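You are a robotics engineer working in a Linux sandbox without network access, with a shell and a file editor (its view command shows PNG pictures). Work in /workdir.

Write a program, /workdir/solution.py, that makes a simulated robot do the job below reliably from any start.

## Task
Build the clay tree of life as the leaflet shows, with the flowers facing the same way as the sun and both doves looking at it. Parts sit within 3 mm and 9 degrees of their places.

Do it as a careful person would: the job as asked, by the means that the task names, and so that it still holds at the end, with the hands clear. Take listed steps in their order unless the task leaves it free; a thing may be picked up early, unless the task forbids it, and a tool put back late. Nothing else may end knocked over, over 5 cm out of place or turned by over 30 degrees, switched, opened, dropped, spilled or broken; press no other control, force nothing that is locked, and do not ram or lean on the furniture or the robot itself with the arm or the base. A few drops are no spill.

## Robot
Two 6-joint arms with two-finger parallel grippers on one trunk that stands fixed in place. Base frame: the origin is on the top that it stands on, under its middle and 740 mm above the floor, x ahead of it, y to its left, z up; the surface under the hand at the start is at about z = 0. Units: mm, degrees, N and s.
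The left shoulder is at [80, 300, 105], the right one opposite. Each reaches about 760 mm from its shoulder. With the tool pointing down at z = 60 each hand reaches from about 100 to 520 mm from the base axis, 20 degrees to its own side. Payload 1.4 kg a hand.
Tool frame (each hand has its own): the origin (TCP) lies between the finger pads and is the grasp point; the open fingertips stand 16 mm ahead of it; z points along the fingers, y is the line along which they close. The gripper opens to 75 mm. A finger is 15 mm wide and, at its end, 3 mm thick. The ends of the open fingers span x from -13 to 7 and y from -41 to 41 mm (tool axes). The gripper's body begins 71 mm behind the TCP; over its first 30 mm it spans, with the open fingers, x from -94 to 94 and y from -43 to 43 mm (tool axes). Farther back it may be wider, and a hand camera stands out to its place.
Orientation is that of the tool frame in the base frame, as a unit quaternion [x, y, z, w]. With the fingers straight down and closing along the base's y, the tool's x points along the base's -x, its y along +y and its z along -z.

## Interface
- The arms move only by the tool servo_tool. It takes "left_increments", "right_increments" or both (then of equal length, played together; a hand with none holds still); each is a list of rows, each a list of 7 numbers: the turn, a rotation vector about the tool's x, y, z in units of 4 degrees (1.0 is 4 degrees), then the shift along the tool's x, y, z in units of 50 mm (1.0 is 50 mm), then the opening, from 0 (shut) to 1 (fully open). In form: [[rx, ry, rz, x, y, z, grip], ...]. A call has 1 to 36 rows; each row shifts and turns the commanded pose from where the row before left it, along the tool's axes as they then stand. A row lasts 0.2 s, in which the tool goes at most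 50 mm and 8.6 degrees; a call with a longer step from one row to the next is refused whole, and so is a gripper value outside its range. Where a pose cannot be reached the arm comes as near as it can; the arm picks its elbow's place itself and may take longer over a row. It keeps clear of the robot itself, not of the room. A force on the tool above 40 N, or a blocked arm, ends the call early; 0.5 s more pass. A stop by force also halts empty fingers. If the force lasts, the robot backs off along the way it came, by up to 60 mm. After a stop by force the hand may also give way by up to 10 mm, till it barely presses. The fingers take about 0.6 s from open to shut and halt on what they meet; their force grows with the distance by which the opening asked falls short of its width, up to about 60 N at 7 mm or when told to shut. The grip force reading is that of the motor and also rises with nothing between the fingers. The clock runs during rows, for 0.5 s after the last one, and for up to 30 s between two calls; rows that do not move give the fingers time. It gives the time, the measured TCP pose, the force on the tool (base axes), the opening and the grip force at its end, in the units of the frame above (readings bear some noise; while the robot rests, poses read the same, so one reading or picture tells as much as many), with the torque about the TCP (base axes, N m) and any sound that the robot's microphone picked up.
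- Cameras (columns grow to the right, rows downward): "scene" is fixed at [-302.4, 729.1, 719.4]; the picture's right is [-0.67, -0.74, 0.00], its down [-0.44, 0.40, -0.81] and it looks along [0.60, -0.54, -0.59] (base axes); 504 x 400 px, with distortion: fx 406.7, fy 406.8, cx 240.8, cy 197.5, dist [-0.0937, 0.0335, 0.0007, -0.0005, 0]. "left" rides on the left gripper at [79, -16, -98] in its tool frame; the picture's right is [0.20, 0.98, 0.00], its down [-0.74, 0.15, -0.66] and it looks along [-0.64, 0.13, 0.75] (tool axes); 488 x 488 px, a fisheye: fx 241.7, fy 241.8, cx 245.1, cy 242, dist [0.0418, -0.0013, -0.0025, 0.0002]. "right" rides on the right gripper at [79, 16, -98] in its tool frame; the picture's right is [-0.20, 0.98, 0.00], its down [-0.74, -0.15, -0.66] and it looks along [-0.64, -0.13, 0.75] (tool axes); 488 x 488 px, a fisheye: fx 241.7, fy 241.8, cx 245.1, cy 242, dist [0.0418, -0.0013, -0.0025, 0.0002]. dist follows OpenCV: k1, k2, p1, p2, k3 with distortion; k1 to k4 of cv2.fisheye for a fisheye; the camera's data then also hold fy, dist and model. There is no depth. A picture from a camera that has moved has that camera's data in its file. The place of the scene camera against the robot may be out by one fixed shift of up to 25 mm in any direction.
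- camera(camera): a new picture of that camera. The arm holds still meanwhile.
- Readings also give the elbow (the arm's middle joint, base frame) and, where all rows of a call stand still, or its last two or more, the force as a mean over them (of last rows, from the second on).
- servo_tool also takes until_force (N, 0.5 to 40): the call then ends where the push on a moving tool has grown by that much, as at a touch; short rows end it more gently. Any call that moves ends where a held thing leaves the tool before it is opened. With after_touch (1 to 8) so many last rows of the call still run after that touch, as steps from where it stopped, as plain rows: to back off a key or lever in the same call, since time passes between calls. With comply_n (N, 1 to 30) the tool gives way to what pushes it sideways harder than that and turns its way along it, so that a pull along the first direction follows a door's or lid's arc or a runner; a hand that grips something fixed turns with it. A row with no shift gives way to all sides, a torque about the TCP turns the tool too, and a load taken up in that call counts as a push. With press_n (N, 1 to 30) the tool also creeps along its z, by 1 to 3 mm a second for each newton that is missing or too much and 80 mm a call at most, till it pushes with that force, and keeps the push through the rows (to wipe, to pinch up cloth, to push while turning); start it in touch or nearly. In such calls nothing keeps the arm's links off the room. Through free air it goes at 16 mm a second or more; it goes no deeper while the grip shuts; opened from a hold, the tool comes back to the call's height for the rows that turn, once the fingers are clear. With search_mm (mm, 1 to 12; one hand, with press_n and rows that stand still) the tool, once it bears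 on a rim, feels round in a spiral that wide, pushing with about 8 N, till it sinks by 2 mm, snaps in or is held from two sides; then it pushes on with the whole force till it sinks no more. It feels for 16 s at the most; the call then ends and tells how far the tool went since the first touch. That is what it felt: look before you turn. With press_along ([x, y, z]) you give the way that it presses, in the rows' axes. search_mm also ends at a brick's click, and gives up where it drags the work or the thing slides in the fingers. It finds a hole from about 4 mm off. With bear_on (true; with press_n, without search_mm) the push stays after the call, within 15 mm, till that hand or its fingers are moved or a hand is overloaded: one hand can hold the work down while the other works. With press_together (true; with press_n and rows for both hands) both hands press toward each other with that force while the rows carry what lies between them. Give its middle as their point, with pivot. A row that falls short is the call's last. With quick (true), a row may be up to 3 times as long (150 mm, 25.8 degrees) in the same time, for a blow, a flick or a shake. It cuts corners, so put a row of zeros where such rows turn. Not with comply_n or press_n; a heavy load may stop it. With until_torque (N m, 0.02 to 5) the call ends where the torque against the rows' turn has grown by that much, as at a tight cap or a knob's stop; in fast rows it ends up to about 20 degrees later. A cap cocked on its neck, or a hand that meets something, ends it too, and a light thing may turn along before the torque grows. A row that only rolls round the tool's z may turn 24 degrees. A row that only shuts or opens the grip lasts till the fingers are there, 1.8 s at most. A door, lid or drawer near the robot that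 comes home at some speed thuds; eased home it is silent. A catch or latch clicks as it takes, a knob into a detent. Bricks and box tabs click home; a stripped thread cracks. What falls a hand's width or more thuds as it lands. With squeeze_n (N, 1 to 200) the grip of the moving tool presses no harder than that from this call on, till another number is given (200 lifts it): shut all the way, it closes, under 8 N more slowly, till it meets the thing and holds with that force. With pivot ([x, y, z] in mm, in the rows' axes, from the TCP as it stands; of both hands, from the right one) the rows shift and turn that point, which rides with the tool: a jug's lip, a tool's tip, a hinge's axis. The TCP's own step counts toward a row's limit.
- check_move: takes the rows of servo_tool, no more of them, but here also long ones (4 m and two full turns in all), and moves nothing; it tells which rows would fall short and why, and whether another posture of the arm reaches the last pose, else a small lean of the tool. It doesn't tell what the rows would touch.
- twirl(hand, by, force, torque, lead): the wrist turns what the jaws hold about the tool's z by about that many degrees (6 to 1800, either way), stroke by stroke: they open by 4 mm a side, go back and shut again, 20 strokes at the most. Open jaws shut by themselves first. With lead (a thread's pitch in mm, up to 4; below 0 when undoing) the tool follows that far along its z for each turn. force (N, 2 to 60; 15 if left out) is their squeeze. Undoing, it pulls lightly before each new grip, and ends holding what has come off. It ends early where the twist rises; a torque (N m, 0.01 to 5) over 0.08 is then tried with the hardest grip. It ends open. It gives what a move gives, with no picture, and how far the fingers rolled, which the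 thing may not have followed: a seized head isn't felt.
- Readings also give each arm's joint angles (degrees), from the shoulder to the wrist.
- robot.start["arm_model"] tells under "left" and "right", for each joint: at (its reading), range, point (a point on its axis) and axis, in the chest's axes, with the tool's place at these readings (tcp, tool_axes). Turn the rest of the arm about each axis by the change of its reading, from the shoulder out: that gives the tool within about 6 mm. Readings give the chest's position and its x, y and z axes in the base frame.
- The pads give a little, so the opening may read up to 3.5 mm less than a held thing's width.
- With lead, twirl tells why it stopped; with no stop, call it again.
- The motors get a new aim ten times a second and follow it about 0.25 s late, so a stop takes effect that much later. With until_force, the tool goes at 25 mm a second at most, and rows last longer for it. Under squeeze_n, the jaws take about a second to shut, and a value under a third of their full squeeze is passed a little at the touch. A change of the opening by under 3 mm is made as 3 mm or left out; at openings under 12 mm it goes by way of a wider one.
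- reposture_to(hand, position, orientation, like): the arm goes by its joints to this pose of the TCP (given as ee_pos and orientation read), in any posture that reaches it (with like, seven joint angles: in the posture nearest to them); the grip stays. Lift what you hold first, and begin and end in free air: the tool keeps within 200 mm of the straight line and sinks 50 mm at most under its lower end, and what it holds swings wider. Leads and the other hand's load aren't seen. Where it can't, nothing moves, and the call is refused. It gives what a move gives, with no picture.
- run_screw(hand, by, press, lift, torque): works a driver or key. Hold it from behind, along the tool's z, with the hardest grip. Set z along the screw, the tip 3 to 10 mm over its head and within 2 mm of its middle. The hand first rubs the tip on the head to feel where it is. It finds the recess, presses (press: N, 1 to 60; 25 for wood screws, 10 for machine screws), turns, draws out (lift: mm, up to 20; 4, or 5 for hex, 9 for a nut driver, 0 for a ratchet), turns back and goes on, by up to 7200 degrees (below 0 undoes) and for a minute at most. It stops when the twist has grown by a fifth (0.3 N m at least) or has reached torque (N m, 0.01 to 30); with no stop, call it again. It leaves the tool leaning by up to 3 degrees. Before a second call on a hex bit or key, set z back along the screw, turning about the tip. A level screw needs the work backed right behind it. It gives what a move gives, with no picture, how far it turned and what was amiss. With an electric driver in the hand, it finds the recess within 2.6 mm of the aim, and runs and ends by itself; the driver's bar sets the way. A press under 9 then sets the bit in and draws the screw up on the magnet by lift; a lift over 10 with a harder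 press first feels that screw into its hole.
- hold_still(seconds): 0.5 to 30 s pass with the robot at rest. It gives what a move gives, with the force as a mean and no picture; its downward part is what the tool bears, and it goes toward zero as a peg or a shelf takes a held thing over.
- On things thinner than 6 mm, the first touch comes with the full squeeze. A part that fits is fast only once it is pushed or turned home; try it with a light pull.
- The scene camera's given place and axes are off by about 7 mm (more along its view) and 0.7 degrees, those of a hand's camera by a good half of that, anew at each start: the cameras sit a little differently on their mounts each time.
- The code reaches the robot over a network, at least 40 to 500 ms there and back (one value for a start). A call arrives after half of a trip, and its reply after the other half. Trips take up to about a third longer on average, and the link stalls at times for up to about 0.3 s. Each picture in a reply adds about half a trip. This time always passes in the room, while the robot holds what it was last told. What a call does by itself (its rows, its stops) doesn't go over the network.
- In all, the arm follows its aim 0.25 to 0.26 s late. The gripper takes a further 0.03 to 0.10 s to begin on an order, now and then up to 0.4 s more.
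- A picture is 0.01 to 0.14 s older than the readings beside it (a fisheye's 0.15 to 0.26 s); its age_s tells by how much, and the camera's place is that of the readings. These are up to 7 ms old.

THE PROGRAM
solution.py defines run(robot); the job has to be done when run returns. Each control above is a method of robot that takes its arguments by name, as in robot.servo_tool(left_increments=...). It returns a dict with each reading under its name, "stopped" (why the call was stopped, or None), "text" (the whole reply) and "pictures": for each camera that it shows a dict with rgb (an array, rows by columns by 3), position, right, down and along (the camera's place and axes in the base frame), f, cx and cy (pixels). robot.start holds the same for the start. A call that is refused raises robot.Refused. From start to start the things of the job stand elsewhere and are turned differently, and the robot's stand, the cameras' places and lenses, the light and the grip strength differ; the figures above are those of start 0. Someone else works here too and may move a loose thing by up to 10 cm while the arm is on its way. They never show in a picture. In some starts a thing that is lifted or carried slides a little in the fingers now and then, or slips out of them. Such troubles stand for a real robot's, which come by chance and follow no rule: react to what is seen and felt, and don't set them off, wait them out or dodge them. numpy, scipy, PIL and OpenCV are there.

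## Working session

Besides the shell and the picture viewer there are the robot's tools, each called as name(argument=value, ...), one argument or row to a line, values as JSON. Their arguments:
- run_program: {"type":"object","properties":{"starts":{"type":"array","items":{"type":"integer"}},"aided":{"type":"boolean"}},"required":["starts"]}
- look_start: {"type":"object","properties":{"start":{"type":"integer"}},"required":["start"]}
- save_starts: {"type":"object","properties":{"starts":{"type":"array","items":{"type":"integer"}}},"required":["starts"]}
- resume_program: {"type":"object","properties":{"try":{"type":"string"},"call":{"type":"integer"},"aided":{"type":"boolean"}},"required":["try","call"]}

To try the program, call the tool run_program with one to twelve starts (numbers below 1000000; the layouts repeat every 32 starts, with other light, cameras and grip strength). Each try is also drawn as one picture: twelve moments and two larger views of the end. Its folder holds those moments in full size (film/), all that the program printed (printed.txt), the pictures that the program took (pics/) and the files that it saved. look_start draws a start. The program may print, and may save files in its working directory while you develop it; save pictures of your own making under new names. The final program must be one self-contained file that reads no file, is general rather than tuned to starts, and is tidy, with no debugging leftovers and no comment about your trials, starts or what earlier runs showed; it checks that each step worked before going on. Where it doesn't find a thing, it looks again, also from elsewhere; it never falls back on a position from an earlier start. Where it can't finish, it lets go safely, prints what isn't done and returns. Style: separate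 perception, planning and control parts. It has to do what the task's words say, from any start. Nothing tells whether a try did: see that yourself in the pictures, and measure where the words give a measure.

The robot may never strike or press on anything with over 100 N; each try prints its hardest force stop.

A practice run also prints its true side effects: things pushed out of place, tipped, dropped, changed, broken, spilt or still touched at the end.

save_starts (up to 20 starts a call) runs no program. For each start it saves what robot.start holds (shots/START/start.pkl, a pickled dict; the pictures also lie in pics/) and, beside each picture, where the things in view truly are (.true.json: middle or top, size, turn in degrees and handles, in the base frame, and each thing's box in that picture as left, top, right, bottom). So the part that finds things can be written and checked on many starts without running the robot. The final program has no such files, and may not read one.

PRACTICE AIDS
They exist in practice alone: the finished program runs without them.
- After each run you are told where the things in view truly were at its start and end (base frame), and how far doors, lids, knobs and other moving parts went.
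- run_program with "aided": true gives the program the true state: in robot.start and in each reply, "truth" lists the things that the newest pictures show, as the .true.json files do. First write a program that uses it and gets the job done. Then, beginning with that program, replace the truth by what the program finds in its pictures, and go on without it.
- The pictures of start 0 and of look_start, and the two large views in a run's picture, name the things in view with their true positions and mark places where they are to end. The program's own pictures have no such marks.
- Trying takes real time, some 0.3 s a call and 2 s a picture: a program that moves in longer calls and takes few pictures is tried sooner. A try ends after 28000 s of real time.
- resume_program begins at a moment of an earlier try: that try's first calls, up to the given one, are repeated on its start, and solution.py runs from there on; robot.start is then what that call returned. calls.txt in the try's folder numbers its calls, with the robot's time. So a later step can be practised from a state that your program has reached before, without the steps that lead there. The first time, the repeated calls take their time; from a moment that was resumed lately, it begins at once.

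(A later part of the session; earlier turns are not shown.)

```bash
cd /workdir; cat src/f_control.py
```

```text
# ======================================================================
# Control
# ======================================================================

class Trouble(Exception):
    """A step didn't go as meant."""


class Blocked(Trouble):
    """The arm could not get to a pose."""


def tool_reading(reply, side):
    return pose(reply[side + '_ee_pos'], Rotation.from_quat(reply[side + '_orientation']).as_matrix())


class Arm:
    """Moves one arm. `command` is the pose that it is told; soft joints let it fall behind on contact."""

    def __init__(self, robot, side, belief, planner):
        self.robot, self.side, self.belief, self.planner = robot, side, belief, planner
        self.opening = 75.0
        self._note(robot.start)
        self.command = self.reading

    def _note(self, reply):
        self.reading, self.width = tool_reading(reply, self.side), reply[self.side + '_grip_width']
        self.belief.read(self.side, self.reading)

    def play(self, poses, stride=20.0, rests=1, **options):
        """Commands a series of poses. Returns False if the arm was stopped on the way."""
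        rows, grip = [], self.opening / 75
        for goal in poses:
            mm, degrees = gap_between(self.command, goal)
            for left in range(int(max(mm / stride, degrees / min(6, stride))) + 1, 0, -1):
                step = twist_between(self.command, goal) / left
                rows.append([*(np.degrees(step[3:]) / 4).tolist(), *(step[:3] / 50).tolist(), grip])
                self.command = nudge(self.command, step)
        rows += [[0.0] * 6 + [grip]] * rests
        for first in range(0, len(rows), 36):
            reply = self.robot.servo_tool(**{self.side + '_increments': rows[first:first + 36]}, **options)
            self._note(reply)
            if reply['stopped'] or 'out of reach' in reply['text']:
                self.command = self.reading
                return False
        return True

    def steer(self, tool, stride=2.0, **options):
        """Commands a true pose, whether or not the tool can follow."""
        return self.play([self.belief.reading_for(self.side, tool)], stride, **options)

    def press(self, tool, point, newtons):
        """Commands a true pose together with a push straight down at a point of the tool."""
        reading = self.belief.reading_for(self.side, tool)
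        return self.play([self.belief.arms[self.side].loaded(reading, point, np.array([0, 0, -newtons]))], 1.5)

    def reach(self, tool, within=2.0, stride=10.0, **options):
        """Goes straight to a true pose through free air."""
        for _ in range(4):
            self.command = self.reading
            if not self.steer(tool, stride, rests=2, **options):
                raise Blocked('the arm was stopped')
            mm, degrees = gap_between(self.belief.pose(self.side), tool)
            if mm < within and degrees < within:
                return
        if mm > 6:
            raise Blocked('the arm fell short')

    def travel(self, tool):
        """Goes to a true pose round whatever is in the way."""
        route = self.planner.route(self.side, tool, max(self.width, self.opening))
        if route is None:
            raise Blocked('there is no clear way')
        self.command = self.reading
        if not self.play(route, 30, rests=2):
            raise Blocked('the arm was stopped')
        mm, degrees = gap_between(self.reading, route[-1])
        if mm > 25 or degrees > 10:
            raise Blocked('the arm fell short')

    def rise(self, height, stride=6.0):
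        self.command = self.reading
        self.play([shift(z=height) @ self.reading], stride, rests=2)

    def open(self, width):
        self.opening = float(width)
        self.play([], rests=3)

    def shut(self):
        self.opening = 0.0
        self.play([], rests=7, squeeze_n=SQUEEZE)


SQUEEZE = 45
TILT, OFFSET = 7.0, 2.0


class Builder:
    """Carries out the leaflet's steps."""

    def __init__(self, robot):
        self.robot, start, sides = robot, robot.start, ('left', 'right')
        self.belief = Belief({side: Kinematics(start, side) for side in sides},
                             {side: inverse(tool_reading(start, side)) @ camera_pose(start['pictures'][side])
                              for side in sides})
        self.eyes, self.planner = Eyes(self.belief), Planner(self.belief)
        self.arms = {side: Arm(robot, side, self.belief, self.planner) for side in sides}
        self.grips = {}

    # Looking

    def snap(self, arm, focus=()):
        data = self.robot.camera(camera=arm.side)['pictures'][arm.side]
        return self.eyes.absorb(arm.side, data, arm.width, focus)

    def look(self, arm, *focus):
        """Takes a picture and follows up parts that have been moved. Tells whether those in focus show."""
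        for name in self.snap(arm, focus):
            if self.belief.parent[name] is None:
                self.eyes.find(name, self.belief.kind[name], self.belief.pose(name)[:2, 3], 130)
        return all(name in self.eyes.fits for name in focus)

    def survey(self):
        """Sweeps the table until every part has been seen from two places."""
        for side, arm in self.arms.items():
            self.eyes.absorb(side, self.robot.start['pictures'][side], arm.width)
            arm.travel(self.planner.lookouts(side)[0])
        for first, last in ((0, 4), (4, 6), (6, 8), (8, 10)):
            for side, arm in self.arms.items():
                if first == 0 or side in self.eyes.unsure_sides():
                    for lookout in self.planner.lookouts(side)[first:last]:
                        arm.travel(lookout)
                        self.snap(arm)
                        self.eyes.discover()
                    self.park(arm)
        self.eyes.keep_best()
        if not self.belief.laid_out(KINDS['foot']):
            raise Trouble('the foot was not found')
        self.planner.note_table()
        self.square_apples()

    def square_apples(self):
        """An apple's peg is hidden, but it stands square to the board like those of its neighbours."""
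        belief = self.belief
        flat = [belief.pose(name) for name in belief.laid_out() if belief.kind[name].stem and belief.kind[name].period > 90]
        for name in belief.laid_out(KINDS['apple']):
            yaw = np.median([wrap(heading(at), 90) for at in flat] or [0])
            belief.put(name, None, None, pose(belief.pose(name)[:3, 3]) @ turn(z=yaw), spread((1, 1, 0.4), (0.4, 0.4, 0.1)))

    def seek(self, arm, name):
        """Looks for a part from other places."""
        kind, last = self.belief.kind[name], self.belief.pose(name)
        arm.open(75)
        for viewpoint in self.planner.viewpoints(arm.side, transform(last, kind.middle))[::3][:5]:
            arm.travel(viewpoint)
            if self.look(arm, name) or self.eyes.find(name, kind, last[:2, 3], 200):
                return
        self.belief.forget(name)

    def park(self, arm):
        rest = self.planner.rest(arm.side)
        if gap_between(self.belief.pose(arm.side), rest)[0] > 30:
            arm.travel(rest)

    # Picking

    def pick(self, arm, plan):
        name, planned = plan.name, self.belief.pose(plan.name)
        arm.opening = opening_for(plan.grip)
        arm.travel(shift(z=40) @ planned @ plan.hold)
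        for height in (20, 0):
            if not self.look(arm, name):
                arm.rise(20 - height)
                self.seek(arm, name)
                raise Trouble(f'the {name} was not where it had been')
            mm, degrees = gap_between(planned, self.belief.pose(name))
            if mm > 10 or degrees > 10:
                raise Trouble(f'the {name} has been moved')
            arm.reach(shift(z=height) @ self.belief.pose(name) @ plan.hold, 1.5 if height else 1.0, 5)
        self.look(arm, name)
        if gap_between(self.belief.pose(arm.side), self.belief.pose(name) @ plan.hold)[0] > 1.5:
            arm.reach(self.belief.pose(name) @ plan.hold, 1.0)
        arm.shut()
        if abs(arm.width + 1.5 - plan.grip.width) > 4.5:
            arm.open(opening_for(plan.grip))
            arm.rise(40)
            raise Trouble(f'the grip on the {name} missed')
        self.belief.take(arm.side, name, plan.grip)
        self.grips[arm.side] = arm.width
        arm.rise(32, 4)
        self.watch(arm)

    def watch(self, arm):
        """Looks at the held part and at what is near it."""
        name = self.belief.held_by(arm.side)
        if arm.width < self.grips[arm.side] - 5:
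            raise Trouble(f'the {name} has slipped out')
        return self.look(arm, name)

    # Inserting

    def tool_for(self, arm, part):
        return part @ inverse(self.belief.local[self.belief.held_by(arm.side)])

    def line_up(self, arm, goal, within=0.8, rounds=3):
        """Brings the held part to goal(), which each picture refines."""
        for _ in range(rounds):
            arm.reach(self.tool_for(arm, goal()), within, 6)
            self.watch(arm)
            if gap_between(self.tool_for(arm, goal()), self.belief.pose(arm.side))[0] < within + 0.4:
                return

    def height(self, arm, path):
        """How far the held part's tip is above where path(0) would have it."""
        name = self.belief.held_by(arm.side)
        tip = (0, 0, self.belief.kind[name].tip)
        return (transform(self.belief.pose(name), tip) - transform(path(0), tip))[2]

    def lower(self, arm, path, heights, give):
        """Lowers the held part along path(height). Tells whether it came to bear on something.

        The first height lies in free air, where the step takes up the joints' friction.
        """
        arm.command = arm.reading
        arm.steer(self.tool_for(arm, path(heights[0])))
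        arm.command = arm.reading
        for height in heights[1:]:
            arm.steer(self.tool_for(arm, path(height)), 2.5)
            if self.height(arm, path) > height + give:
                return True
        return False

    def bear(self, arm, path, newtons):
        """Pushes the held part down along path(height) from where it is. Gives the way that it went."""
        name, height = self.belief.held_by(arm.side), self.height(arm, path)
        tip = transform(self.belief.local[name], (0, 0, self.belief.kind[name].tip))
        arm.press(self.tool_for(arm, path(height)), tip, newtons)
        return height - self.height(arm, path)

    def push_home(self, arm, path, bottom):
        """Pushes until the part sinks no more, then eases off. Gives the way that is left to its seat."""
        newtons = 4
        while newtons < 9 and self.height(arm, path) > bottom - 4:
            if self.bear(arm, path, newtons) < 0.6:
                newtons += 2 if self.height(arm, path) > bottom else 4
        self.bear(arm, path, 0.5)
        return self.height(arm, path) - bottom

    def plug(self, arm, place, spin):
        """Sets a peg into its hole. It comes leaning, so that one corner dips in and is drawn to the hole's corner."""
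        kind = KINDS[place.kind]

        def seat():
            return self.planner.seat(place) @ turn(z=spin)

        def path(aside=-OFFSET, tilt=TILT):
            return lambda height: self.planner.poised(kind, seat(), height, corner, aside, tilt)

        corners = self.planner.corners(arm.side, seat(), arm.width, TILT)
        corner = corners[0]
        arm.travel(self.tool_for(arm, path()(25)))
        self.watch(arm)
        for attempt in range(8):
            corner, aside = corners[attempt % len(corners)], -OFFSET
            self.line_up(arm, lambda: path()(5.5), 1.2)
            if self.lower(arm, path(), (2.5, 0, -1.2, -2.4, -3.6, -4.8), 1.2):
                self.bear(arm, path(), 3)
                caught, sank = max(self.height(arm, path()) - 2.5, -4.5), 0
                while self.height(arm, path()) > caught and aside < 10:
                    aside += 2.5 * (sank < 0.6)
                    sank = self.bear(arm, path(aside), 3)
                self.bear(arm, path(aside / 2, TILT / 2), 3)
            self.bear(arm, path(0, 0), 2)
            if self.push_home(arm, path(0, 0), -kind.stem) < 2:
                return
            self.belief.loosen(self.belief.only(place.holder), spread(0.2, (0.7, 0.7, 2)))
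            arm.steer(self.tool_for(arm, path(0, 0)(6)))
        raise Trouble(f'the {kind.name} would not go in')

    def thread(self, arm, place, spin):
        """Slides a part down the post."""
        length = stroke(place)

        def path(offset=(0, 0)):
            return lambda height: self.planner.seat(place) @ shift(*offset, length + height) @ turn(z=spin)

        arm.travel(self.tool_for(arm, path()(12)))
        self.watch(arm)
        for attempt in range(14):
            aimed = path(min(0.9 * np.sqrt(attempt // 2), 2.2) * np.array([np.cos(2.4 * attempt), np.sin(2.4 * attempt)]))
            self.line_up(arm, lambda: aimed(5))
            if not self.lower(arm, aimed, (2, -1, -3, -5, -8), 2.0) or self.bear(arm, aimed, 3) + self.bear(arm, aimed, 3) > 3:
                break
            arm.steer(self.tool_for(arm, aimed(6)))
        else:
            raise Trouble(f'the {place.kind} would not go onto the post')
        while self.height(arm, path()) > 5 - length:
            self.watch(arm)
            height = self.height(arm, path())
            if self.lower(arm, path(), np.linspace(height - 1.5, max(height - 48, 2 - length), 6), 3.0):
                break
        if self.push_home(arm, path(), -length) > 2:
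            raise Trouble(f'the {place.kind} sticks on the post')

    def release(self, arm, plan, place):
        name, holder = plan.name, self.belief.only(place.holder)
        arm.open(opening_for(plan.grip))
        local = place.local @ turn(z=0 if KINDS[place.kind].period else plan.spin)
        self.belief.put(name, None, holder, local, spread((0.4, 0.4, 0.6), (1, 1, 2)))
        self.belief.loosen(holder, spread(0.3, (0.3, 0.3, 1)))
        arm.rise(30, 5)
        seen = self.look(arm, name)
        mm, degrees = gap_between(local, self.belief.local[name])
        if not seen or mm > 2.5 or degrees > 7:
            print(f'The {name} may not sit right.')

    def fill(self, place):
        """Fetches a part and sets it into its place."""
        kind = KINDS[place.kind]
        for _ in range(5):
            plan = self.planner.choose(place, self.belief.laid_out(kind))
            if plan is None:
                raise Trouble(f'no {kind.name} can be brought to its place')
            arm = self.arms[plan.side]
            for other in self.arms.values():
                if other is not arm:
                    self.park(other)
            try:
                self.pick(arm, plan)
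            except Trouble as trouble:
                if self.belief.held_by(arm.side):
                    raise
                if isinstance(trouble, Blocked):
                    self.planner.shun(arm.side, self.belief.pose(plan.name) @ plan.hold)
                continue
            (self.plug if kind.stem else self.thread)(arm, place, plan.spin)
            return self.release(arm, plan, place)
        raise Trouble(f'no {kind.name} could be picked up')

    def build(self):
        todo = leaflet()
        try:
            self.survey()
            while todo:
                self.fill(todo[0])
                del todo[0]
        except Trouble as trouble:
            print(f'Stopped, since {trouble}. Not done:', ', '.join(place.kind for place in todo))
            return
        for arm in self.arms.values():
            self.park(arm)


def run(robot):
    Builder(robot).build()
```

```bash
cd /workdir; cat src/c_see.py
```

```text
# ======================================================================
# Perception
# ======================================================================

PAINTS = {
    WOOD: (170, 135, 105), GREY: (55, 52, 54), BLUE: (48, 72, 148), GREEN: (42, 88, 54),
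    TEAL: (38, 98, 112), PURPLE: (66, 43, 96), ORANGE: (150, 78, 42), YELLOW: (165, 132, 42),
    PINK: (148, 49, 86), RED: (137, 40, 41), WHITE: (160, 154, 156), WAX: (148, 130, 107),
    CREAM: (200, 195, 182), STEEL: (69, 58, 49), HOLE: (40, 30, 18), VAGUE: (100, 100, 100)}
GAMMA = 2.2


def tone(rgb):
    """Log brightness and two log colour differences."""
    r, g, b = np.moveaxis(np.log(np.asarray(rgb, np.float32) + 14), -1, 0)
    return np.stack([(r + g + b) / 3, (r - g) * 0.707, (r + g - 2 * b) * 0.408], -1)


TONES = tone([PAINTS[k] for k in range(len(PAINTS))])


def likeness(seen, paint):
    """How well tones match a paint, from 0 to 1; shade and gloss count little."""
    want = TONES[paint]
    depth = np.linalg.norm(want[..., 1:], axis=-1)
    hue = want[..., 1:] / (depth[..., None] + 1e-6)
    off = seen - want
    along = off[..., 1] * hue[..., 0] + off[..., 2] * hue[..., 1]
    across = off[..., 2] * hue[..., 0] - off[..., 1] * hue[..., 1]
    misfit = ((off[..., 0] / 0.55) ** 2 + (along / (0.1 + 0.2 * depth)) ** 2
              + (across / (0.09 + 0.07 * depth)) ** 2)
    hole = np.maximum(off[..., 0], 0) ** 2 / 0.2
    return np.exp(-0.5 * np.where(np.asarray(paint) == HOLE, hole, misfit))


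def camera_pose(data):
    axes = np.array([data['right'], data['down'], data['along']], float).T
    return pose(data['position'], Rotation.from_matrix(axes).as_matrix())


class Picture:
    """One fisheye picture; `pose` is the best guess at the camera's place."""

    def __init__(self, data, cast):
        self.cast = cast
        self.rgb = np.asarray(data['rgb'])[..., :3]
        self.height, self.width = self.rgb.shape[:2]
        self.focal = np.array([data['f'], data['fy']])
        self.centre = np.array([data['cx'], data['cy']])
        self.dist = np.array(data['dist'], float)
        self.pose = camera_pose(data)
        self.linear = cv2.GaussianBlur((self.rgb.astype(np.float32) / 255) ** GAMMA, (0, 0), 0.6)
        self.tones = tone(255 * self.linear ** (1 / GAMMA)) - cast
        self._maps = {}

    def pixels(self, points):
        """Projects points given in the camera's frame."""
        radius = np.hypot(points[..., 0], points[..., 1]) + 1e-9
        angle, k = np.arctan2(radius, points[..., 2]), self.dist
        s = np.minimum(angle * angle, 2.5)
        bent = angle * (1 + s * (k[0] + s * (k[1] + s * (k[2] + s * k[3]))))
        return self.centre + self.focal * points[..., :2] * (bent / radius)[..., None]

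    def project(self, points):
        return self.pixels(transform(inverse(self.pose), points))

    def inside(self, pixels, margin=3):
        x, y = pixels[..., 0], pixels[..., 1]
        within = (x > margin) & (y > margin) & (x < self.width - 1 - margin) & (y < self.height - 1 - margin)
        return within & (np.linalg.norm((pixels - self.centre) / self.focal, axis=-1) < 1.13 - margin / 240)

    def paint_map(self, paint, blur=0.0):
        if (paint, blur) not in self._maps:
            plain = self.paint_map(paint) if blur else np.sqrt(likeness(self.tones, paint), dtype=np.float32)
            self._maps[paint, blur] = cv2.GaussianBlur(plain, (0, 0), blur) if blur else plain
        return self._maps[paint, blur]

    def look_up(self, image, pixels):
        x = np.clip(np.rint(pixels[..., 0]), 0, self.width - 1).astype(int)
        y = np.clip(np.rint(pixels[..., 1]), 0, self.height - 1).astype(int)
        return image[y, x]


Contour = namedtuple('Contour', 'points normals paint light own')


class Drawing:
    """What a picture should show of some (mesh, pose) items."""

    def __init__(self, picture, items):
        self.picture, self.items = picture, items
        to_camera = inverse(picture.pose)
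        self.local, self.facing = [], []
        corners, depths, tags = [], [], []
        for index, (mesh, at) in enumerate(items):
            local = to_camera @ at
            facing = np.sum(mesh.normals * (inverse(local)[:3, 3] - mesh.middles), 1) > 0
            points = transform(local, mesh.points)
            pixels, distance = picture.pixels(points), np.linalg.norm(points, axis=1)
            quads = np.flatnonzero(facing & (points[:, 2] > 0.1 * distance)[mesh.quads].all(1))
            light = 0.62 + 0.5 * np.clip(mesh.normals[quads] @ at[2, :3], -0.3, 1)
            for half in ([0, 1, 2], [0, 2, 3]):
                nodes = mesh.quads[quads][:, half]
                corners.append(pixels[nodes])
                depths.append(distance[nodes])
                tags.append(np.c_[np.full(len(quads), index), mesh.paint[quads], light])
            self.local.append(local)
            self.facing.append(facing)
        self.depth, face = self._rasterise(np.vstack(corners), np.vstack(depths))
        tags = np.vstack(tags + [[[-1, WOOD, 1.0]]])
        self.item, self.paint = tags[:, 0].astype(int)[face], tags[:, 1].astype(int)[face]
        self.light = tags[:, 2][face]

    def _rasterise(self, corners, depths):
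        width, height = self.picture.width, self.picture.height
        low = np.maximum(np.ceil(corners.min(1)), 0).astype(int)
        high = np.minimum(np.floor(corners.max(1)), [width - 1, height - 1]).astype(int)
        size = np.maximum(high - low + 1, 0)
        u, v = corners[:, 1] - corners[:, 0], corners[:, 2] - corners[:, 0]
        area = u[:, 0] * v[:, 1] - u[:, 1] * v[:, 0]
        count = size.prod(1) * (np.abs(area) > 1e-6)
        face = np.repeat(np.arange(len(corners)), count)
        y, x = np.divmod(np.arange(len(face)) - (np.cumsum(count) - count)[face], size[face, 0])
        x, y = x + low[face, 0], y + low[face, 1]
        dx, dy = x - corners[face, 0, 0], y - corners[face, 0, 1]
        a = (dx * v[face, 1] - dy * v[face, 0]) / area[face]
        b = (dy * u[face, 0] - dx * u[face, 1]) / area[face]
        hit = (a >= 0) & (b >= 0) & (a + b <= 1)
        face, a, b, cell = face[hit], a[hit], b[hit], (y * width + x)[hit]
        near = 1 / depths[face]
        depth = 1 / (near[:, 0] * (1 - a - b) + near[:, 1] * a + near[:, 2] * b)
        nearest = np.full(width * height, 1e5)
        np.minimum.at(nearest, cell, depth)
        owner = np.full(width * height, -1)
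        front = depth <= nearest[cell]
        owner[cell[front]] = face[front]
        return nearest.reshape(height, width), owner.reshape(height, width)

    def area(self, index):
        rows, columns = np.nonzero((self.item == index) & (self.paint != VAGUE))
        return int(self.picture.inside(np.c_[columns, rows]).sum())

    def patches(self, index, count=240):
        """Seen surface points of an item, in its own frame, with their paints."""
        mesh, picture, local = self.items[index][0], self.picture, self.local[index]
        sight = inverse(local)[:3, 3] - mesh.middles
        slant = np.maximum(np.sum(mesh.normals * unit(sight), 1), 0)
        points, quads = mesh.sample(4 * count, mesh.areas * slant * (mesh.paint != VAGUE) + 1e-9)
        seen = transform(local, points)
        pixels = picture.pixels(seen)
        keep = (picture.inside(pixels) & (picture.look_up(self.item, pixels) == index)
                & (picture.look_up(self.paint, pixels) == mesh.paint[quads])
                & (picture.look_up(self.depth, pixels) > np.linalg.norm(seen, axis=1) - 3))
        return points[keep][:count], mesh.paint[quads[keep]][:count]

    def contour(self, index, spacing=2.0):
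        """Seen points on an item's outlines, creases and paint borders."""
        mesh, picture, local = self.items[index][0], self.picture, self.local[index]
        facing = self.facing[index][mesh.sides]
        chosen = np.flatnonzero((facing[:, 0] != facing[:, 1]) | (facing.all(1) & mesh.marked))
        ends = picture.pixels(transform(local, mesh.points[mesh.edges[chosen]]))
        length = np.linalg.norm(ends[:, 1] - ends[:, 0], axis=1) * picture.inside(ends, -40).all(1)
        total = np.cumsum(length)
        marks = np.arange(spacing / 2, total[-1] if len(total) else 0, spacing)
        which = np.searchsorted(total, marks)
        share = (1 - (total[which] - marks) / length[which])[:, None]
        nodes = mesh.edges[chosen[which]]
        start, end = mesh.points[nodes[:, 0]], mesh.points[nodes[:, 1]]
        points = start + share * (end - start)
        seen = transform(local, points)
        pixels = picture.pixels(seen)
        tangent = unit(picture.pixels(transform(local, points + 0.1 * unit(end - start))) - pixels)
        normals = np.c_[-tangent[:, 1], tangent[:, 0]]
        distance = np.linalg.norm(seen, axis=1)
        flanks = np.stack([pixels - 1.5 * normals, pixels + 1.5 * normals])
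        depth, paint = picture.look_up(self.depth, flanks), picture.look_up(self.paint, flanks)
        light, item = picture.look_up(self.light, flanks), picture.look_up(self.item, flanks)
        own = (item == index) & (np.abs(depth - distance) < 3 + distance / 30)
        keep = (picture.inside(pixels, 5) & own.any(0) & (depth.max(0) > distance - 0.7)
                & ((item == index) | (depth > distance - 3)).all(0) & (paint != VAGUE).all(0)
                & ((paint[0] != paint[1]) | (np.abs(light[0] - light[1]) > 0.25)))
        return Contour(points[keep], normals[keep], paint.T[keep], light.T[keep], own.T[keep])


def match_contour(picture, contour, pixels, reach):
    """Finds each contour point's edge along its normal.

    Gives the offsets in pixels, how sure they are, and how clear an edge was to be expected.
    """
    steps = np.arange(-reach - 2.5, reach + 2.6, 0.5)
    normals = contour.normals[:, None]
    line = pixels[:, None] + steps[None, :, None] * normals
    profile = 0
    for aside in (-0.7, 0.7):
        grid = (line + aside * normals[..., ::-1] * [-1, 1]).astype(np.float32)
        profile = profile + cv2.remap(picture.linear, grid[..., 0], grid[..., 1], cv2.INTER_CUBIC) / 2
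    tones = tone(255 * np.maximum(profile, 0) ** (1 / GAMMA)) - picture.cast
    before, after = tones[:, 1:-9], tones[:, 9:-1]
    paint, own = contour.paint, contour.own
    first, second = paint[:, :1], paint[:, 1:]
    fit = [likeness(before, first), likeness(after, second)]
    swapped = [likeness(after, first), likeness(before, second)]
    score = 1.0
    for side in (0, 1):
        inner = np.sqrt(fit[side]) * (1 - 0.9 * swapped[side] / (swapped[side] + fit[side] + 1e-6) * (first != second))
        score = score * np.where(own[:, side:side + 1], inner, 0.4 + 0.6 * np.sqrt(fit[side]))
    expected = (contour.light[:, 1:] - contour.light[:, :1]) * (after[..., 0] - before[..., 0])
    score = score * np.where(first == second, 0.6 * (expected > 0), 1.0)
    slope = profile[:, 2:] - profile[:, :-2]
    grey = slope.mean(-1, keepdims=True)
    strength = np.linalg.norm(slope - 0.5 * grey, axis=-1)
    level = np.maximum(profile[:, 1:-9] + profile[:, 9:-1], 0).mean(-1) / 2 + 0.003
    scale = 255 / GAMMA * level ** (1 / GAMMA - 1)
    left, peak, right = strength[:, 3:-5] * scale, strength[:, 4:-4] * scale, strength[:, 5:-3] * scale
    offsets = steps[5:-5]
    quality = score * peak / (peak + 6) * ((peak >= left) & (peak > right) & (peak > 2.5))
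    best = np.argmax(quality * np.sqrt(peak) * np.exp(-0.5 * (offsets / (0.8 * reach)) ** 2), 1)
    row = np.arange(len(pixels))
    left, peak, right = left[row, best], peak[row, best], right[row, best]
    fine = np.clip(0.25 * (right - left) / (2 * peak - left - right + 1e-6), -0.3, 0.3)
    quality = quality[row, best]
    blending = np.max(np.transpose(swapped)[len(offsets) // 2] * own, 1)
    clear = (1 - 0.95 * np.minimum(2 * blending, 1)) * np.where(own.all(1), 0.4, 1)
    return offsets[best] + fine, np.minimum(quality / 0.3, 1) * (quality > 0.04), clear


def pixel_slopes(picture, seen, normals):
    """How fast points of the camera's frame move along their normals, per mm."""
    base = picture.pixels(seen)
    return np.stack([np.sum((picture.pixels(seen + 0.01 * axis) - base) * normals, 1) / 0.01
                     for axis in np.eye(3)], 1)


def paint_scores(picture, placings, points, paint, blur):
    """How well each point's paint shows under each placing (n x 4 x 4, into the camera's frame)."""
    pixels = picture.pixels(points @ placings[:, :3, :3].transpose(0, 2, 1) + placings[:, None, :3, 3])
    scores = np.zeros(pixels.shape[:2])
    for colour in np.unique(paint):
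        mine = paint == colour
        scores[:, mine] = picture.look_up(picture.paint_map(colour, blur), pixels[:, mine])
    return np.where(picture.inside(pixels), scores, 0.3)


Fit = namedtuple('Fit', 'local information pull edges paint')


class Sighting:
    """One item of a drawing, to be laid over its likeness in the picture."""

    def __init__(self, drawing, index):
        self.picture, self.drawn = drawing.picture, drawing.local[index]
        self.contour = drawing.contour(index)
        self.points, self.paint = drawing.patches(index)
        self.usable = len(self.contour.points) >= 16 and len(self.points) >= 20

    def slopes(self, local):
        """The contour's pixels, and how they move along their normals with a twist of the item."""
        seen = transform(local, self.contour.points)
        slopes = pixel_slopes(self.picture, seen, self.contour.normals) @ local[:3, :3]
        return self.picture.pixels(seen), np.c_[slopes, np.cross(self.contour.points, slopes)]

    def doubt(self, local, cov):
        """The deviation of the contour in pixels."""
        slopes = self.slopes(local)[1]
        return np.sqrt(np.mean(np.sum(slopes @ cov * slopes, 1)))

    def search(self, local, cov):
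        """Lines the paints up, by drawing twists from a narrowing distribution."""
        rng, root = np.random.default_rng(0), np.linalg.cholesky(cov + 1e-12 * np.eye(6))
        mean, scatter = np.zeros(6), 1.5 * np.eye(6)
        for blur in (4.0, 4.0, 2.0, 2.0, 1.0):
            draws = mean + rng.normal(size=(300, 6)) @ scatter.T
            twists = draws @ root.T
            steps = np.tile(np.eye(4), (len(draws), 1, 1))
            steps[:, :3, 3], steps[:, :3, :3] = twists[:, :3], Rotation.from_rotvec(twists[:, 3:]).as_matrix()
            score = paint_scores(self.picture, local @ steps, self.points[:120], self.paint[:120], blur).mean(1)
            best = draws[np.argsort(0.004 * np.sum(draws ** 2, 1) - score)[:24]]
            mean, scatter = best.mean(0), np.linalg.cholesky(1.3 * np.cov(best.T) + 1e-6 * np.eye(6))
        return nudge(local, root @ mean)

    def refine(self, expected, cov, start, reaches):
        """Lines the edges up. An even swelling of the outline, as blur gives it, is left out of the result."""
        local, own = start, self.contour.own.astype(float)
        for reach in reaches:
            pixels, slopes = self.slopes(local)
            offsets, sure, clear = match_contour(self.picture, self.contour, pixels, reach)
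            rows, step = np.c_[slopes, own[:, 0] - own[:, 1]], np.zeros(7)
            back = twist_between(local, expected)
            for width in (0.5 * reach, 0.25 * reach):
                weights = sure / (1 + ((offsets - rows @ step) / width) ** 2) / 0.6 ** 2
                full, pull = rows.T @ (rows * weights[:, None]), rows.T @ (weights * offsets)
                full[6, 6] += 1 / 0.25 ** 2
                information = full[:6, :6] - np.outer(full[6, :6], full[6, :6]) / full[6, 6]
                swell, pull = pull[6], pull[:6] - full[6, :6] * pull[6] / full[6, 6]
                step[:6] = np.linalg.solve(np.eye(6) + cov @ information, cov @ pull + back)
                step[6] = (swell - full[6, :6] @ step[:6]) / full[6, 6]
            local, pull = nudge(local, step[:6]), pull - information @ step[:6]
        edges = np.sum(clear * (np.abs(offsets - rows @ step) < 0.9) * np.minimum(2 * sure, 1)) / (clear.sum() + 1)
        paint = np.mean(paint_scores(self.picture, local[None], self.points, self.paint, 0.0) > 0.29)
        return Fit(local, information, pull, edges, paint)

    def fit(self, expected, cov):
        doubt = self.doubt(expected, cov)
        if doubt > 2:
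            return self.refine(expected, cov, self.search(expected, cov), (5, 4, 3, 2))
        return self.refine(expected, cov, expected, (5, 3, 2) if doubt > 0.8 else (3, 2))

    def tints(self, local):
        """How far the picture's tones lie from those of the paints."""
        seen = self.picture.look_up(self.picture.tones, self.picture.pixels(transform(local, self.points)))
        keep = (likeness(seen, self.paint) > 0.02) & ~np.isin(self.paint, (HOLE, GREY, STEEL))
        return (seen - TONES[self.paint])[keep]


def merit(fit):
    return fit.edges + fit.paint


def convincing(fit):
    return fit.edges > 0.35 and fit.paint > 0.55
```

```bash
cd /workdir; cat src/e_plan.py; cat tmp/hooks.py
```

```text
# ======================================================================
# Planning
# ======================================================================

Place = namedtuple('Place', 'kind holder local')
Plan = namedtuple('Plan', 'side name grip hold spin score')


def leaflet():
    """The places in the leaflet's order. Of two like places, the far one comes first."""
    def pair(kind, holder, x, y, z=SOCKET_TOP):
        return [Place(kind, holder, shift(k * x if not y else x, k * y, z)) for k in (1, -1)]

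    def on_post(kind, z):
        return [Place(kind, 'foot', shift(z=FOOT_TOP + z))]

    doves = [Place('dove', 'crown', turn(z=yaw) @ shift(0, CROWN_ARM, SOCKET_TOP)) for yaw in (0, 180)]
    return (on_post('green bough', 0)
            + pair('apple', 'green bough', SHORT_ARM, 0) + pair('pink flower', 'green bough', 0, LONG_ARM)
            + pair('candle', 'green bough', 0, CUP_ARM, CUP_FLOOR)
            + on_post('bead', HUB) + on_post('teal bough', HUB + BEAD)
            + pair('yellow flower', 'teal bough', -TEAL_ARM[0], TEAL_ARM[1])
            + pair('blue flower', 'teal bough', TEAL_ARM[0], TEAL_ARM[1])
            + on_post('bead', 2 * HUB + BEAD) + on_post('crown', 2 * HUB + 2 * BEAD) + doves)


def stroke(place):
    """How far a part goes down from its first touch to its seat."""
    return KINDS[place.kind].stem or POST_TOP - place.local[2, 3]


def opening_for(grip):
    return min(round(grip.width + 15), 75)


def segment_distance(points, start, end):
    share = np.clip((points - start) @ (end - start) / np.sum((end - start) ** 2), 0, 1)
    return np.linalg.norm(points - start - share[:, None] * (end - start), axis=1)


@lru_cache(None)
def hand_cloud(width):
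    return np.vstack([Mesh(finger_skins(width)).cloud(3.5), Mesh(palm_skins(width)).cloud(7.0)])


class Room:
    """What one arm has to keep clear of; if it is `alone`, the other arm is taken to be at rest."""
    FAR, ARMS_APART = 25.0, 138.0

    def __init__(self, planner, side, without=None, alone=False):
        belief = planner.belief
        self.planner, self.belief, self.side, self.arm = planner, belief, side, belief.arms[side]
        clouds = [transform(belief.pose(name), kind.cloud) for name, kind in belief.kind.items()
                  if name != without and belief.parent[name] != side]
        self.parts = cKDTree(np.vstack(clouds + [np.zeros((1, 3))]))
        self.bodies, self.links = [(np.zeros(3), np.array([0, 0, 700.0]), 60)], []
        for other, arm in belief.arms.items():
            self.bodies.append((arm.points[0] * (1, 1, 0), arm.points[0] + (0, 0, 60), 48))
            if other != side:
                tool = planner.rest(other) if alone else belief.pose(other)
                points = arm.place(arm.solve(tool)[0])[1]
                self.links = list(zip(points[:4], [*points[1:4], tool[:3, 3]]))

    def clearance(self, tool, joints, cloud):
        """The least distance from the arm, and from a cloud that rides on its tool, to anything else."""
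        plain, links, _ = self.arm.place(joints)
        points, coarse = transform(tool, cloud), transform(tool, cloud[::4])
        forearm = np.vstack([np.linspace(links[2], links[3], 8), np.linspace(links[3], links[5], 4)])
        spine = np.vstack([forearm, np.linspace(links[5], transform(plain, (0, 0, 16)), 5)])
        to_upper_arm = segment_distance(transform(plain, cloud[::4]), links[1], links[2])
        gaps = [self.parts.query(points, distance_upper_bound=self.FAR)[0].min(),
                self.parts.query(forearm, distance_upper_bound=self.FAR + 42)[0].min() - 42,
                self.planner.headroom(points[points[:, 2] < 60] if points[:, 2].min() < 60 else coarse, coarse),
                np.min(to_upper_arm - np.where(cloud[::4, 0] > 30, 44, 50))]
        for start, end, radius in self.bodies:
            gaps += [segment_distance(coarse, start, end).min() - radius,
                     segment_distance(forearm, start, end).min() - radius - 42]
        for start, end in self.links:
            gaps += [segment_distance(coarse, start, end).min() - 75,
                     segment_distance(spine, start, end).min() - self.ARMS_APART]
        return min(self.FAR, *gaps)


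class Way:
    """A search for a clear way between two postures. Near its ends it may be as tight as they are."""
    LEVERS = np.array([430, 400, 350, 230, 200, 170])

    def __init__(self, room, cloud, first, last):
        self.room, self.arm, self.cloud, self.first, self.last = room, room.arm, cloud, first, last
        self.ends = [(self.arm.place(joints)[0][:3, 3], self._gap(joints)[1] - 2) for joints in (first, last)]

    def _gap(self, joints):
        reading = self.arm.place(joints)[0]
        tool = ArmError.correct(self.arm, reading, self.room.belief.errors[self.room.side])[0]
        return reading[:3, 3], self.room.clearance(tool, joints, self.cloud)

    def _free(self, joints, margin):
        point, gap = self._gap(joints)
        return gap >= min(margin, *(least + np.linalg.norm(point - end) / 10 for end, least in self.ends))

    def _fill(self, *knots):
        """Joint angles in even steps from knot to knot."""
        path = []
        for start, end in zip(knots, knots[1:]):
            count = int(np.ceil(np.max(np.abs(end - start) * self.LEVERS) / 16))
            path += [start + (end - start) * (k + 1) / count for k in range(count)]
        return path or [knots[-1]]

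    def through(self, knots, margin):
        """The path through these postures if it is clear, else None."""
        path = self._fill(*knots)
        order = np.argsort(np.arange(len(path)) % 4, kind='stable')
        return path if all(self._free(path[k], margin) for k in order) else None

    def explore(self, margin):
        """Grows trees of clear paths from both ends until they meet."""
        rng, trees = np.random.default_rng(0), ([[self.first]], [[self.last]])

        def grow(tree, aim, most):
            branch = min(tree, key=lambda branch: np.linalg.norm((branch[-1] - aim) * self.LEVERS))
            steps = list(takewhile(lambda joints: self._free(joints, margin), self._fill(branch[-1], aim)[:most]))
            tree += [branch + [joints] for joints in steps[::-3]]
            return branch + steps[-1:]

        for side in (0, 1) * 400:
            aim = self.first + rng.random() * (self.last - self.first) + rng.normal(size=6) * 170 / self.LEVERS
            own = grow(trees[side], self.arm.within_limits(aim), 6)
            other = grow(trees[1 - side], own[-1], None)
            if np.allclose(own[-1], other[-1]):
                return self._shorten((own + other[-2::-1])[::1 - 2 * side], margin)
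        return None

    def _shorten(self, knots, margin):
        kept, at = [knots[0]], 0
        while at < len(knots) - 1:
            at = next(k for k in range(len(knots) - 1, at, -1)
                      if k == at + 1 or self.through([knots[at], knots[k]], margin))
            kept.append(knots[at])
        return self._fill(*kept)


class Planner:
    """Chooses grips, leans, viewpoints and paths."""

    def __init__(self, belief):
        self.belief, self.boards, self.limits, self.shunned = belief, np.zeros((0, 4)), {}, []
        self.lens = {side: Mesh(lens_skins(belief.local[side + ' camera'])).cloud(3.5) for side in belief.arms}

    def note_table(self):
        """Boards lie under the parts that are laid out; what stands beyond the farthest ones is unknown."""
        belief = self.belief
        self.boards = np.array([(*belief.pose(name)[:2, 3], belief.kind[name].radius + 30, belief.kind[name].rest)
                                for name in belief.laid_out()]).reshape(-1, 4)
        points = np.vstack([transform(belief.pose(name), belief.kind[name].sparse) for name in belief.kind])
        self.limits = {sign: points[sign * points[:, 1] > 0, 0].max(initial=400) + 10 for sign in (1, -1)}

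    def headroom(self, low, coarse):
        on_board = np.linalg.norm(low[:, None, :2] - self.boards[:, :2], axis=2) < self.boards[:, 2]
        gap = np.min(low[:, 2] - np.max(on_board * self.boards[:, 3], 1, initial=0))
        for sign, limit in self.limits.items():
            beyond = coarse[sign * coarse[:, 1] > 120]
            gap = np.min(limit + 0.6 * beyond[:, 2] - beyond[:, 0], initial=gap)
        return gap

    def cloud(self, side, width, load=False):
        """The hand with its camera, and with what it holds, in the tool's frame."""
        clouds = [hand_cloud(round(width)), self.lens[side]]
        held = self.belief.held_by(side)
        if load and held:
            clouds.append(transform(self.belief.local[held], self.belief.kind[held].cloud))
        return np.vstack(clouds)

    def joints(self, side, tool):
        return self.belief.arms[side].solve(self.belief.reading_for(side, tool))

    def seat(self, place):
        return self.belief.pose(self.belief.only(place.holder)) @ place.local

    def ease(self, room, tool, cloud, rise):
        """Rates a pose and the way straight up from it, by joint margins and clearance: 0 (won't do) to 1."""
        if min(room.arm.solve(shift(z=z) @ tool)[1] for z in (0, rise)) < -8:
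            return 0.0
        (low, margin), (high, high_margin) = (self.joints(room.side, shift(z=z) @ tool) for z in (0, rise))
        margin, gap = min(margin, high_margin), room.FAR
        for share in (0, 0.5, 1):
            if margin > 0 and gap > 3:
                gap = min(gap, room.clearance(shift(z=share * rise) @ tool, low + share * (high - low), cloud))
        troubles = sum(side == room.side and np.all(np.less(gap_between(bad, tool), (25, 13)))
                       for side, bad in self.shunned)
        return np.tanh(max(margin, 0) / 7) * np.tanh(max(gap - 3, 0) / 6) * 0.2 ** troubles

    def holds(self, kind, side):
        """The ways of gripping a kind of part in which the open hand is clear of it."""
        own = cKDTree(kind.cloud)
        for grip in kind.grips:
            cloud = self.cloud(side, opening_for(grip))
            for pitch, yaw in product(grip.pitches, grip.yaws):
                hold = shift(*grip.point) @ tool_down(yaw, pitch) @ shift(2, 0, -grip.reach)
                if own.query(transform(hold, cloud), distance_upper_bound=4)[0].min() > 3.5:
                    yield grip, yaw, pitch, hold

    def shun(self, side, tool):
        """Notes a pose that has given trouble."""
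        self.shunned.append((side, tool))

    def choose(self, place, names):
        """The best arm, part and grip for a place, or None."""
        kind, seat, plans = KINDS[place.kind], self.seat(place), []
        for side in self.belief.arms:
            rooms, placings = {name: Room(self, side, name, True) for name in names}, {}
            for (grip, yaw, pitch, hold), name in product(self.holds(kind, side), rooms):
                cloud, picking = self.cloud(side, opening_for(grip)), None
                way = np.linalg.norm(self.belief.pose(name)[:2, 3] - self.belief.arms[side].points[0, :2])
                for spin in range(-180, 180, kind.period or 15) if kind.period < 360 else [0]:
                    key = grip.point, pitch, (yaw, spin) if kind.period > 90 else wrap(yaw + spin)
                    if key not in placings:
                        placings[key] = self.ease(rooms[name], seat @ turn(z=spin) @ hold, cloud, stroke(place) + 8)
                    if placings[key] and picking is None:
                        picking = self.ease(rooms[name], self.belief.pose(name) @ hold, cloud, 40)
                    if placings[key] and picking:
                        cost = abs(pitch - grip.best) / 60 + abs(spin) / {0: 1500, 90: 900}.get(kind.period, 150) + way / 2000
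                        plans.append(Plan(side, name, grip, hold, spin, np.log(picking * placings[key]) - cost))
        return max(plans, key=lambda plan: plan.score, default=None)

    @staticmethod
    def poised(kind, seat, height, corner, aside=0.0, tilt=0.0):
        """A part's pose with its tip above its hole's rim, set off and leaning toward one corner."""
        toward = unit([*corner, 0])
        return (seat @ shift(*aside * toward) @ shift(z=kind.tip + kind.stem + height)
                @ turn(*tilt * np.cross([0, 0, 1], toward)) @ shift(z=-kind.tip))

    def corners(self, side, seat, width, tilt):
        """The corners of a hole toward which the held part may lean, the easiest first."""
        name, room, cloud = self.belief.held_by(side), Room(self, side), self.cloud(side, width)
        kind, hold = self.belief.kind[name], inverse(self.belief.local[name])
        rated = sorted(((self.ease(room, self.poised(kind, seat, -3, corner, 5, tilt) @ hold, cloud, 12), corner)
                        for corner in product((1, -1), repeat=2)), reverse=True)
        return [corner for ease, corner in rated if ease >= 0.5 * rated[0][0]]

    def _within_reach(self, side, tool):
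        """Joint angles that bring the tool's point to its place, with the tool leaning if it has to."""
        arm, reading = self.belief.arms[side], self.belief.reading_for(side, tool)
        joints = arm.within_limits(arm.solve(reading)[0])
        for _ in range(8):
            reached = arm.place(joints)[0]
            if gap_between(reached, reading)[0] < 2:
                break
            joints = arm.within_limits(arm.solve(pose(reading[:3, 3], reached[:3, :3]))[0])
        return joints

    def _arches(self, side, goal):
        """Postures by which to go up, over and down to a pose, the lowest first."""
        arm, start = self.belief.arms[side], self.belief.pose(side)
        lowest = min(start[2, 3], goal[2, 3])
        for rise, out in sorted(product(range(0, 260, 25), (0, 50, 100, -50)), key=lambda p: p[0] + 0.7 * abs(p[1])):
            up, down = ([self._within_reach(side, shift(z=np.clip(lowest + rise - end[2, 3], 0, most)) @ end)
                         for most in (30, None)] for end in (start, goal))
            middle = arm.place((up[1] + down[1]) / 2)[0]
            middle[:2, 3] += out * unit(middle[:2, 3] - arm.points[0, :2])
            yield *up, arm.within_limits(arm.solve(middle)[0]), *down[::-1]

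    def route(self, side, goal, width):
        """Readings along a clear way to a pose; None if there is none."""
        arm = self.belief.arms[side]
        first, last = arm.solve(self.belief.readings[side])[0], self._within_reach(side, goal)
        way = Way(Room(self, side), self.cloud(side, width, load=True), first, last)
        arches = (way.through([first, *arch, last], margin) for margin in (14, 8) for arch in self._arches(side, goal))
        path = next(filter(None, arches), None) or way.explore(10) or way.explore(5)
        return path and [arm.place(joints)[0] for joints in path]

    def lookouts(self, side):
        """Poses from which an arm's camera sweeps its side of the table."""
        sign, shoulder = (1 if side == 'left' else -1), self.belief.arms[side].points[0]
        sweep = {'left': ((0, 280), (45, 250), (15, 220), (-35, 240)), 'right': ((0, 280), (0, 210), (-25, 220), (-35, 310))}
        more = ((-10, 350), (-45, 270), (25, 310), (-62, 260), (60, 300), (-10, 200))
        return [shift(*shoulder[:2], 215) @ turn(z=sign * bearing) @ shift(reach) @ tool_down(0, 14)
                for bearing, reach in sweep[side] + more]

    def rest(self, side):
        """Where an idle arm waits."""
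        shoulder = self.belief.arms[side].points[0]
        return shift(*shoulder[:2], 200) @ turn(z=35 * np.sign(shoulder[1])) @ shift(340) @ tool_down(0, 18)

    def viewpoints(self, side, point):
        """Poses from which a point shows clear of the fingers, those near the present one first."""
        room, cloud, found = Room(self, side), self.cloud(side, 75), []
        mount = self.belief.local[side + ' camera']
        for yaw, pitch, distance in product(range(-150, 180, 30), (0, 15, 30), (190, 240)):
            tool = tool_down(yaw, pitch)
            tool[:3, 3] = point - tool[:3, :3] @ transform(mount, distance * unit([0, -0.45, 1]))
            if self.ease(room, tool, cloud, 0) > 0.7:
                found.append(tool)
        return sorted(found, key=lambda tool: np.dot(gap_between(self.belief.pose(side), tool), (1, 2)))


# ---- development hooks ----
import pickle, time, traceback, os
np.set_printoptions(precision=1, suppress=True, linewidth=200)
_LOG = open('log.txt', 'w', buffering=1)
_N = {'look': 0, 'call': 0, 'time': 0, 'place': None, 'b': None}
def say(*a, loud=False):
    print(_N['call'], *a, file=_LOG)
    if loud: print(*a)
def _v(a, d=1): return ','.join(f'{x:.{d}f}' for x in a)
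def _short(n): return ''.join(w[:2] for w in n.split())
def _overlay(eyes, sc=2):
    names, d = eyes.draw(eyes.belief); p = eyes.picture
    im = cv2.resize((255*(p.rgb[:, :, ::-1]/255)**0.8).astype(np.uint8), None, fx=sc, fy=sc, interpolation=cv2.INTER_CUBIC)
    for i, n in enumerate(names):
        c = d.contour(i, 2.5)
        for q in p.pixels(transform(d.local[i], c.points)): cv2.circle(im, tuple(np.int32(((q+.5)*sc-.5)*16)), 10, (0, 255, 0) if n in eyes.fits else (255, 0, 255), -1, cv2.LINE_AA, 4)
    return im[::-1, ::-1]
class _Robot:
    def __init__(s, r): s.r = r; s.start = r.start
    def __getattr__(s, k):
        f = getattr(s.r, k)
        def g(*a, **kw):
            out = f(*a, **kw); _N['call'] += 1; _N['time'] = out.get('time', _N['time']); _N['reply'] = out
            if out.get('stopped') or 'out of reach' in out['text'] or 'thud' in out['text'] or 'sound' in out['text']:
                say('REPLY', out.get('stopped'), [l for l in out['text'].split('\n') if not l.startswith(('left_', 'right_', 'time', 'chest'))])
            return out
        return g
def _state(b):
    return dict(belief={k: v for k, v in vars(b.belief).items() if k not in ('arms', 'kind', '_frames')}, kind={n: k.name for n, k in b.belief.kind.items()},
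                eyes={k: v for k, v in vars(b.eyes).items() if k not in ('belief', 'picture', 'fits')}, planner={k: v for k, v in vars(b.planner).items() if k != 'belief'},
                arms={s: a.opening for s, a in b.arms.items()})
def _wrap(cls, name, before=None, after=None):
    f = getattr(cls, name)
    def g(self, *a, **k):
        if before: before(self, *a, **k)
        try: out = f(self, *a, **k)
        except Trouble as t:
            if not getattr(t, 'said', 0): say('TROUBLE in', name, t, loud=True); t.said = 1
            raise
        if after: after(self, out, *a, **k)
        return out
    setattr(cls, name, g)
def _pre_absorb(e, side, data, width, focus=()):
    _N['look'] += 1; os.makedirs('looks', exist_ok=True)
    pickle.dump((_state(_N['b']), side, data, width, focus), open(f"looks/{_N['look']:03d}.pkl", 'wb')); _N['t0'] = time.process_time()
def _post_absorb(e, out, side, data, width, focus=()):
    say('look', _N['look'], side[0], *(['absent', out] if out else []), ' '.join(f"{_short(n)}:{100*f.edges:.0f}/{100*f.paint:.0f}" for n, f in e.fits.items() if not focus or n in focus or (_N['place'] and e.belief.kind.get(n) is KINDS[_N['place'].holder])), _rel(side))
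    cv2.imwrite(f"looks/{_N['look']:03d}.jpg", _overlay(e))
def _rel(side):
    b, place = _N['b'].belief, _N['place']; n = b.held_by(side)
    if not n or place is None: return ''
    k = b.kind[n]; r = inverse(b.pose(b.only(place.holder)) @ place.local) @ b.pose(n); tip = transform(r, (0, 0, k.tip)) - (0, 0, k.tip + stroke(place))
    if np.linalg.norm(tip[:2]) > 40: return f'inhand {_v(b.local[n][:3, 3])}'
    return f'tip {_v(tip)} lean {_v(np.degrees(r[:2, 2]))} yaw {wrap(heading(r), 90):.1f} inhand {_v(b.local[n][:3, 3])}'
def _post_play(arm, out, poses, *a, **k):
    r = _N['reply']; s = arm.side
    say('  ', s[0], *([] if 'tip' in _rel(s) and len(poses) == 1 else [len(poses), _v(arm.belief.pose(s)[:3, 3])]), 'lag', _v(arm.command[:3, 3]-arm.reading[:3, 3]), 'F', _v(r[s+'_ft_force'], 0), 'w', arm.width, _rel(s).split('inhand')[0])
def _post_choose(p, plan, *a, **k):
    if plan: h = plan.hold; say('PLAN', plan.name, plan.side, np.round(plan.grip.point), 'yaw %.0f pitch %.0f' % (np.degrees(np.arctan2(-h[0, 1], h[1, 1])), np.degrees(np.arcsin(-h[2, 0]))), 'spin', plan.spin, 'score %.2f' % plan.score)
def _pre_fill(b, place):
    _N['place'] = place; say('FILL', place.kind, place.local[:3, 3], 'time', _N['time'])
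    pickle.dump((_state(b), _N['steps'].index(place.local.tobytes()+place.kind.encode())), open(f"state_{_N['call']}.pkl", 'wb'))
def _post_survey(b, out):
    for n in b.belief.kind: say(n, b.belief.pose(n)[:3, 3], round(heading(b.belief.pose(n))), b.eyes.votes[n])
def _post_release(b, out, arm, plan, place):
    t = twist_between(place.local, b.belief.local[plan.name]); say('PLACED', plan.name, t[:3], np.degrees(t[3:]), 'holder', np.degrees(rotvec(b.belief.local[b.belief.only(place.holder)])))
_wrap(Eyes, 'absorb', _pre_absorb, _post_absorb)
_wrap(Eyes, 'find', None, lambda e, out, name, *a: out and say('found', name, e.belief.pose(name)[:3, 3], round(heading(e.belief.pose(name))), '%.2f %.2f' % e.fits[name][3:]))
_wrap(Eyes, '_commit', lambda e, trial, seen, jolted: jolted and say('NOTE jolt', *[n+' '+_v(twist_between(e.belief.local[n], trial.local[n])*[1, 1, 1, 57, 57, 57]) for n in jolted]))
_wrap(Belief, 'forget', lambda b, name: say('forget', name))
_wrap(Arm, 'play', None, _post_play)
_wrap(Planner, 'choose', None, _post_choose)
_wrap(Builder, 'fill', _pre_fill)
_wrap(Builder, 'survey', None, _post_survey)
_wrap(Builder, 'release', lambda *a: say('release'), _post_release)
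for _m in ('pick', 'plug', 'thread', 'line_up', 'lower', 'push_home', 'seek'): _wrap(Builder, _m, lambda *a, _m=_m, **k: say(_m))
def run(robot):
    t0 = time.time(); rb = _Robot(robot); steps = STEPS
    _N['steps'] = [p.local.tobytes()+p.kind.encode() for p in leaflet()]
    if RESUME:
        import base64, zlib
        first, (state, step), _N['call'] = pickle.loads(zlib.decompress(base64.b64decode(RESUME)))
        now = rb.start; rb.start = first
    b = _N['b'] = Builder(rb)
    pickle.dump(rb.start, open('start.pkl', 'wb'))
    if RESUME:
        vars(b.belief).update(state['belief']); b.belief.kind = {n: KINDS[k] for n, k in state['kind'].items()}; b.belief._frames = {}
        vars(b.eyes).update(state['eyes']); vars(b.planner).update(state['planner'])
        for s, a in b.arms.items(): a.opening = state['arms'][s]; a.reading = a.command = b.belief.readings[s]; a.width = now.get(s+'_grip_width', a.opening)
        b.survey = lambda: None; steps = steps or range(step, len(_N['steps']))
    if steps is not None:
        all_steps = leaflet(); globals()['leaflet'] = lambda: [all_steps[k] for k in steps]
    try: b.build()
    except Exception: say(traceback.format_exc(), loud=True)
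    print('calls', _N['call'], 'looks', _N['look'], 'real %.0f' % (time.time()-t0), 'cpu %.0f' % time.process_time())
```

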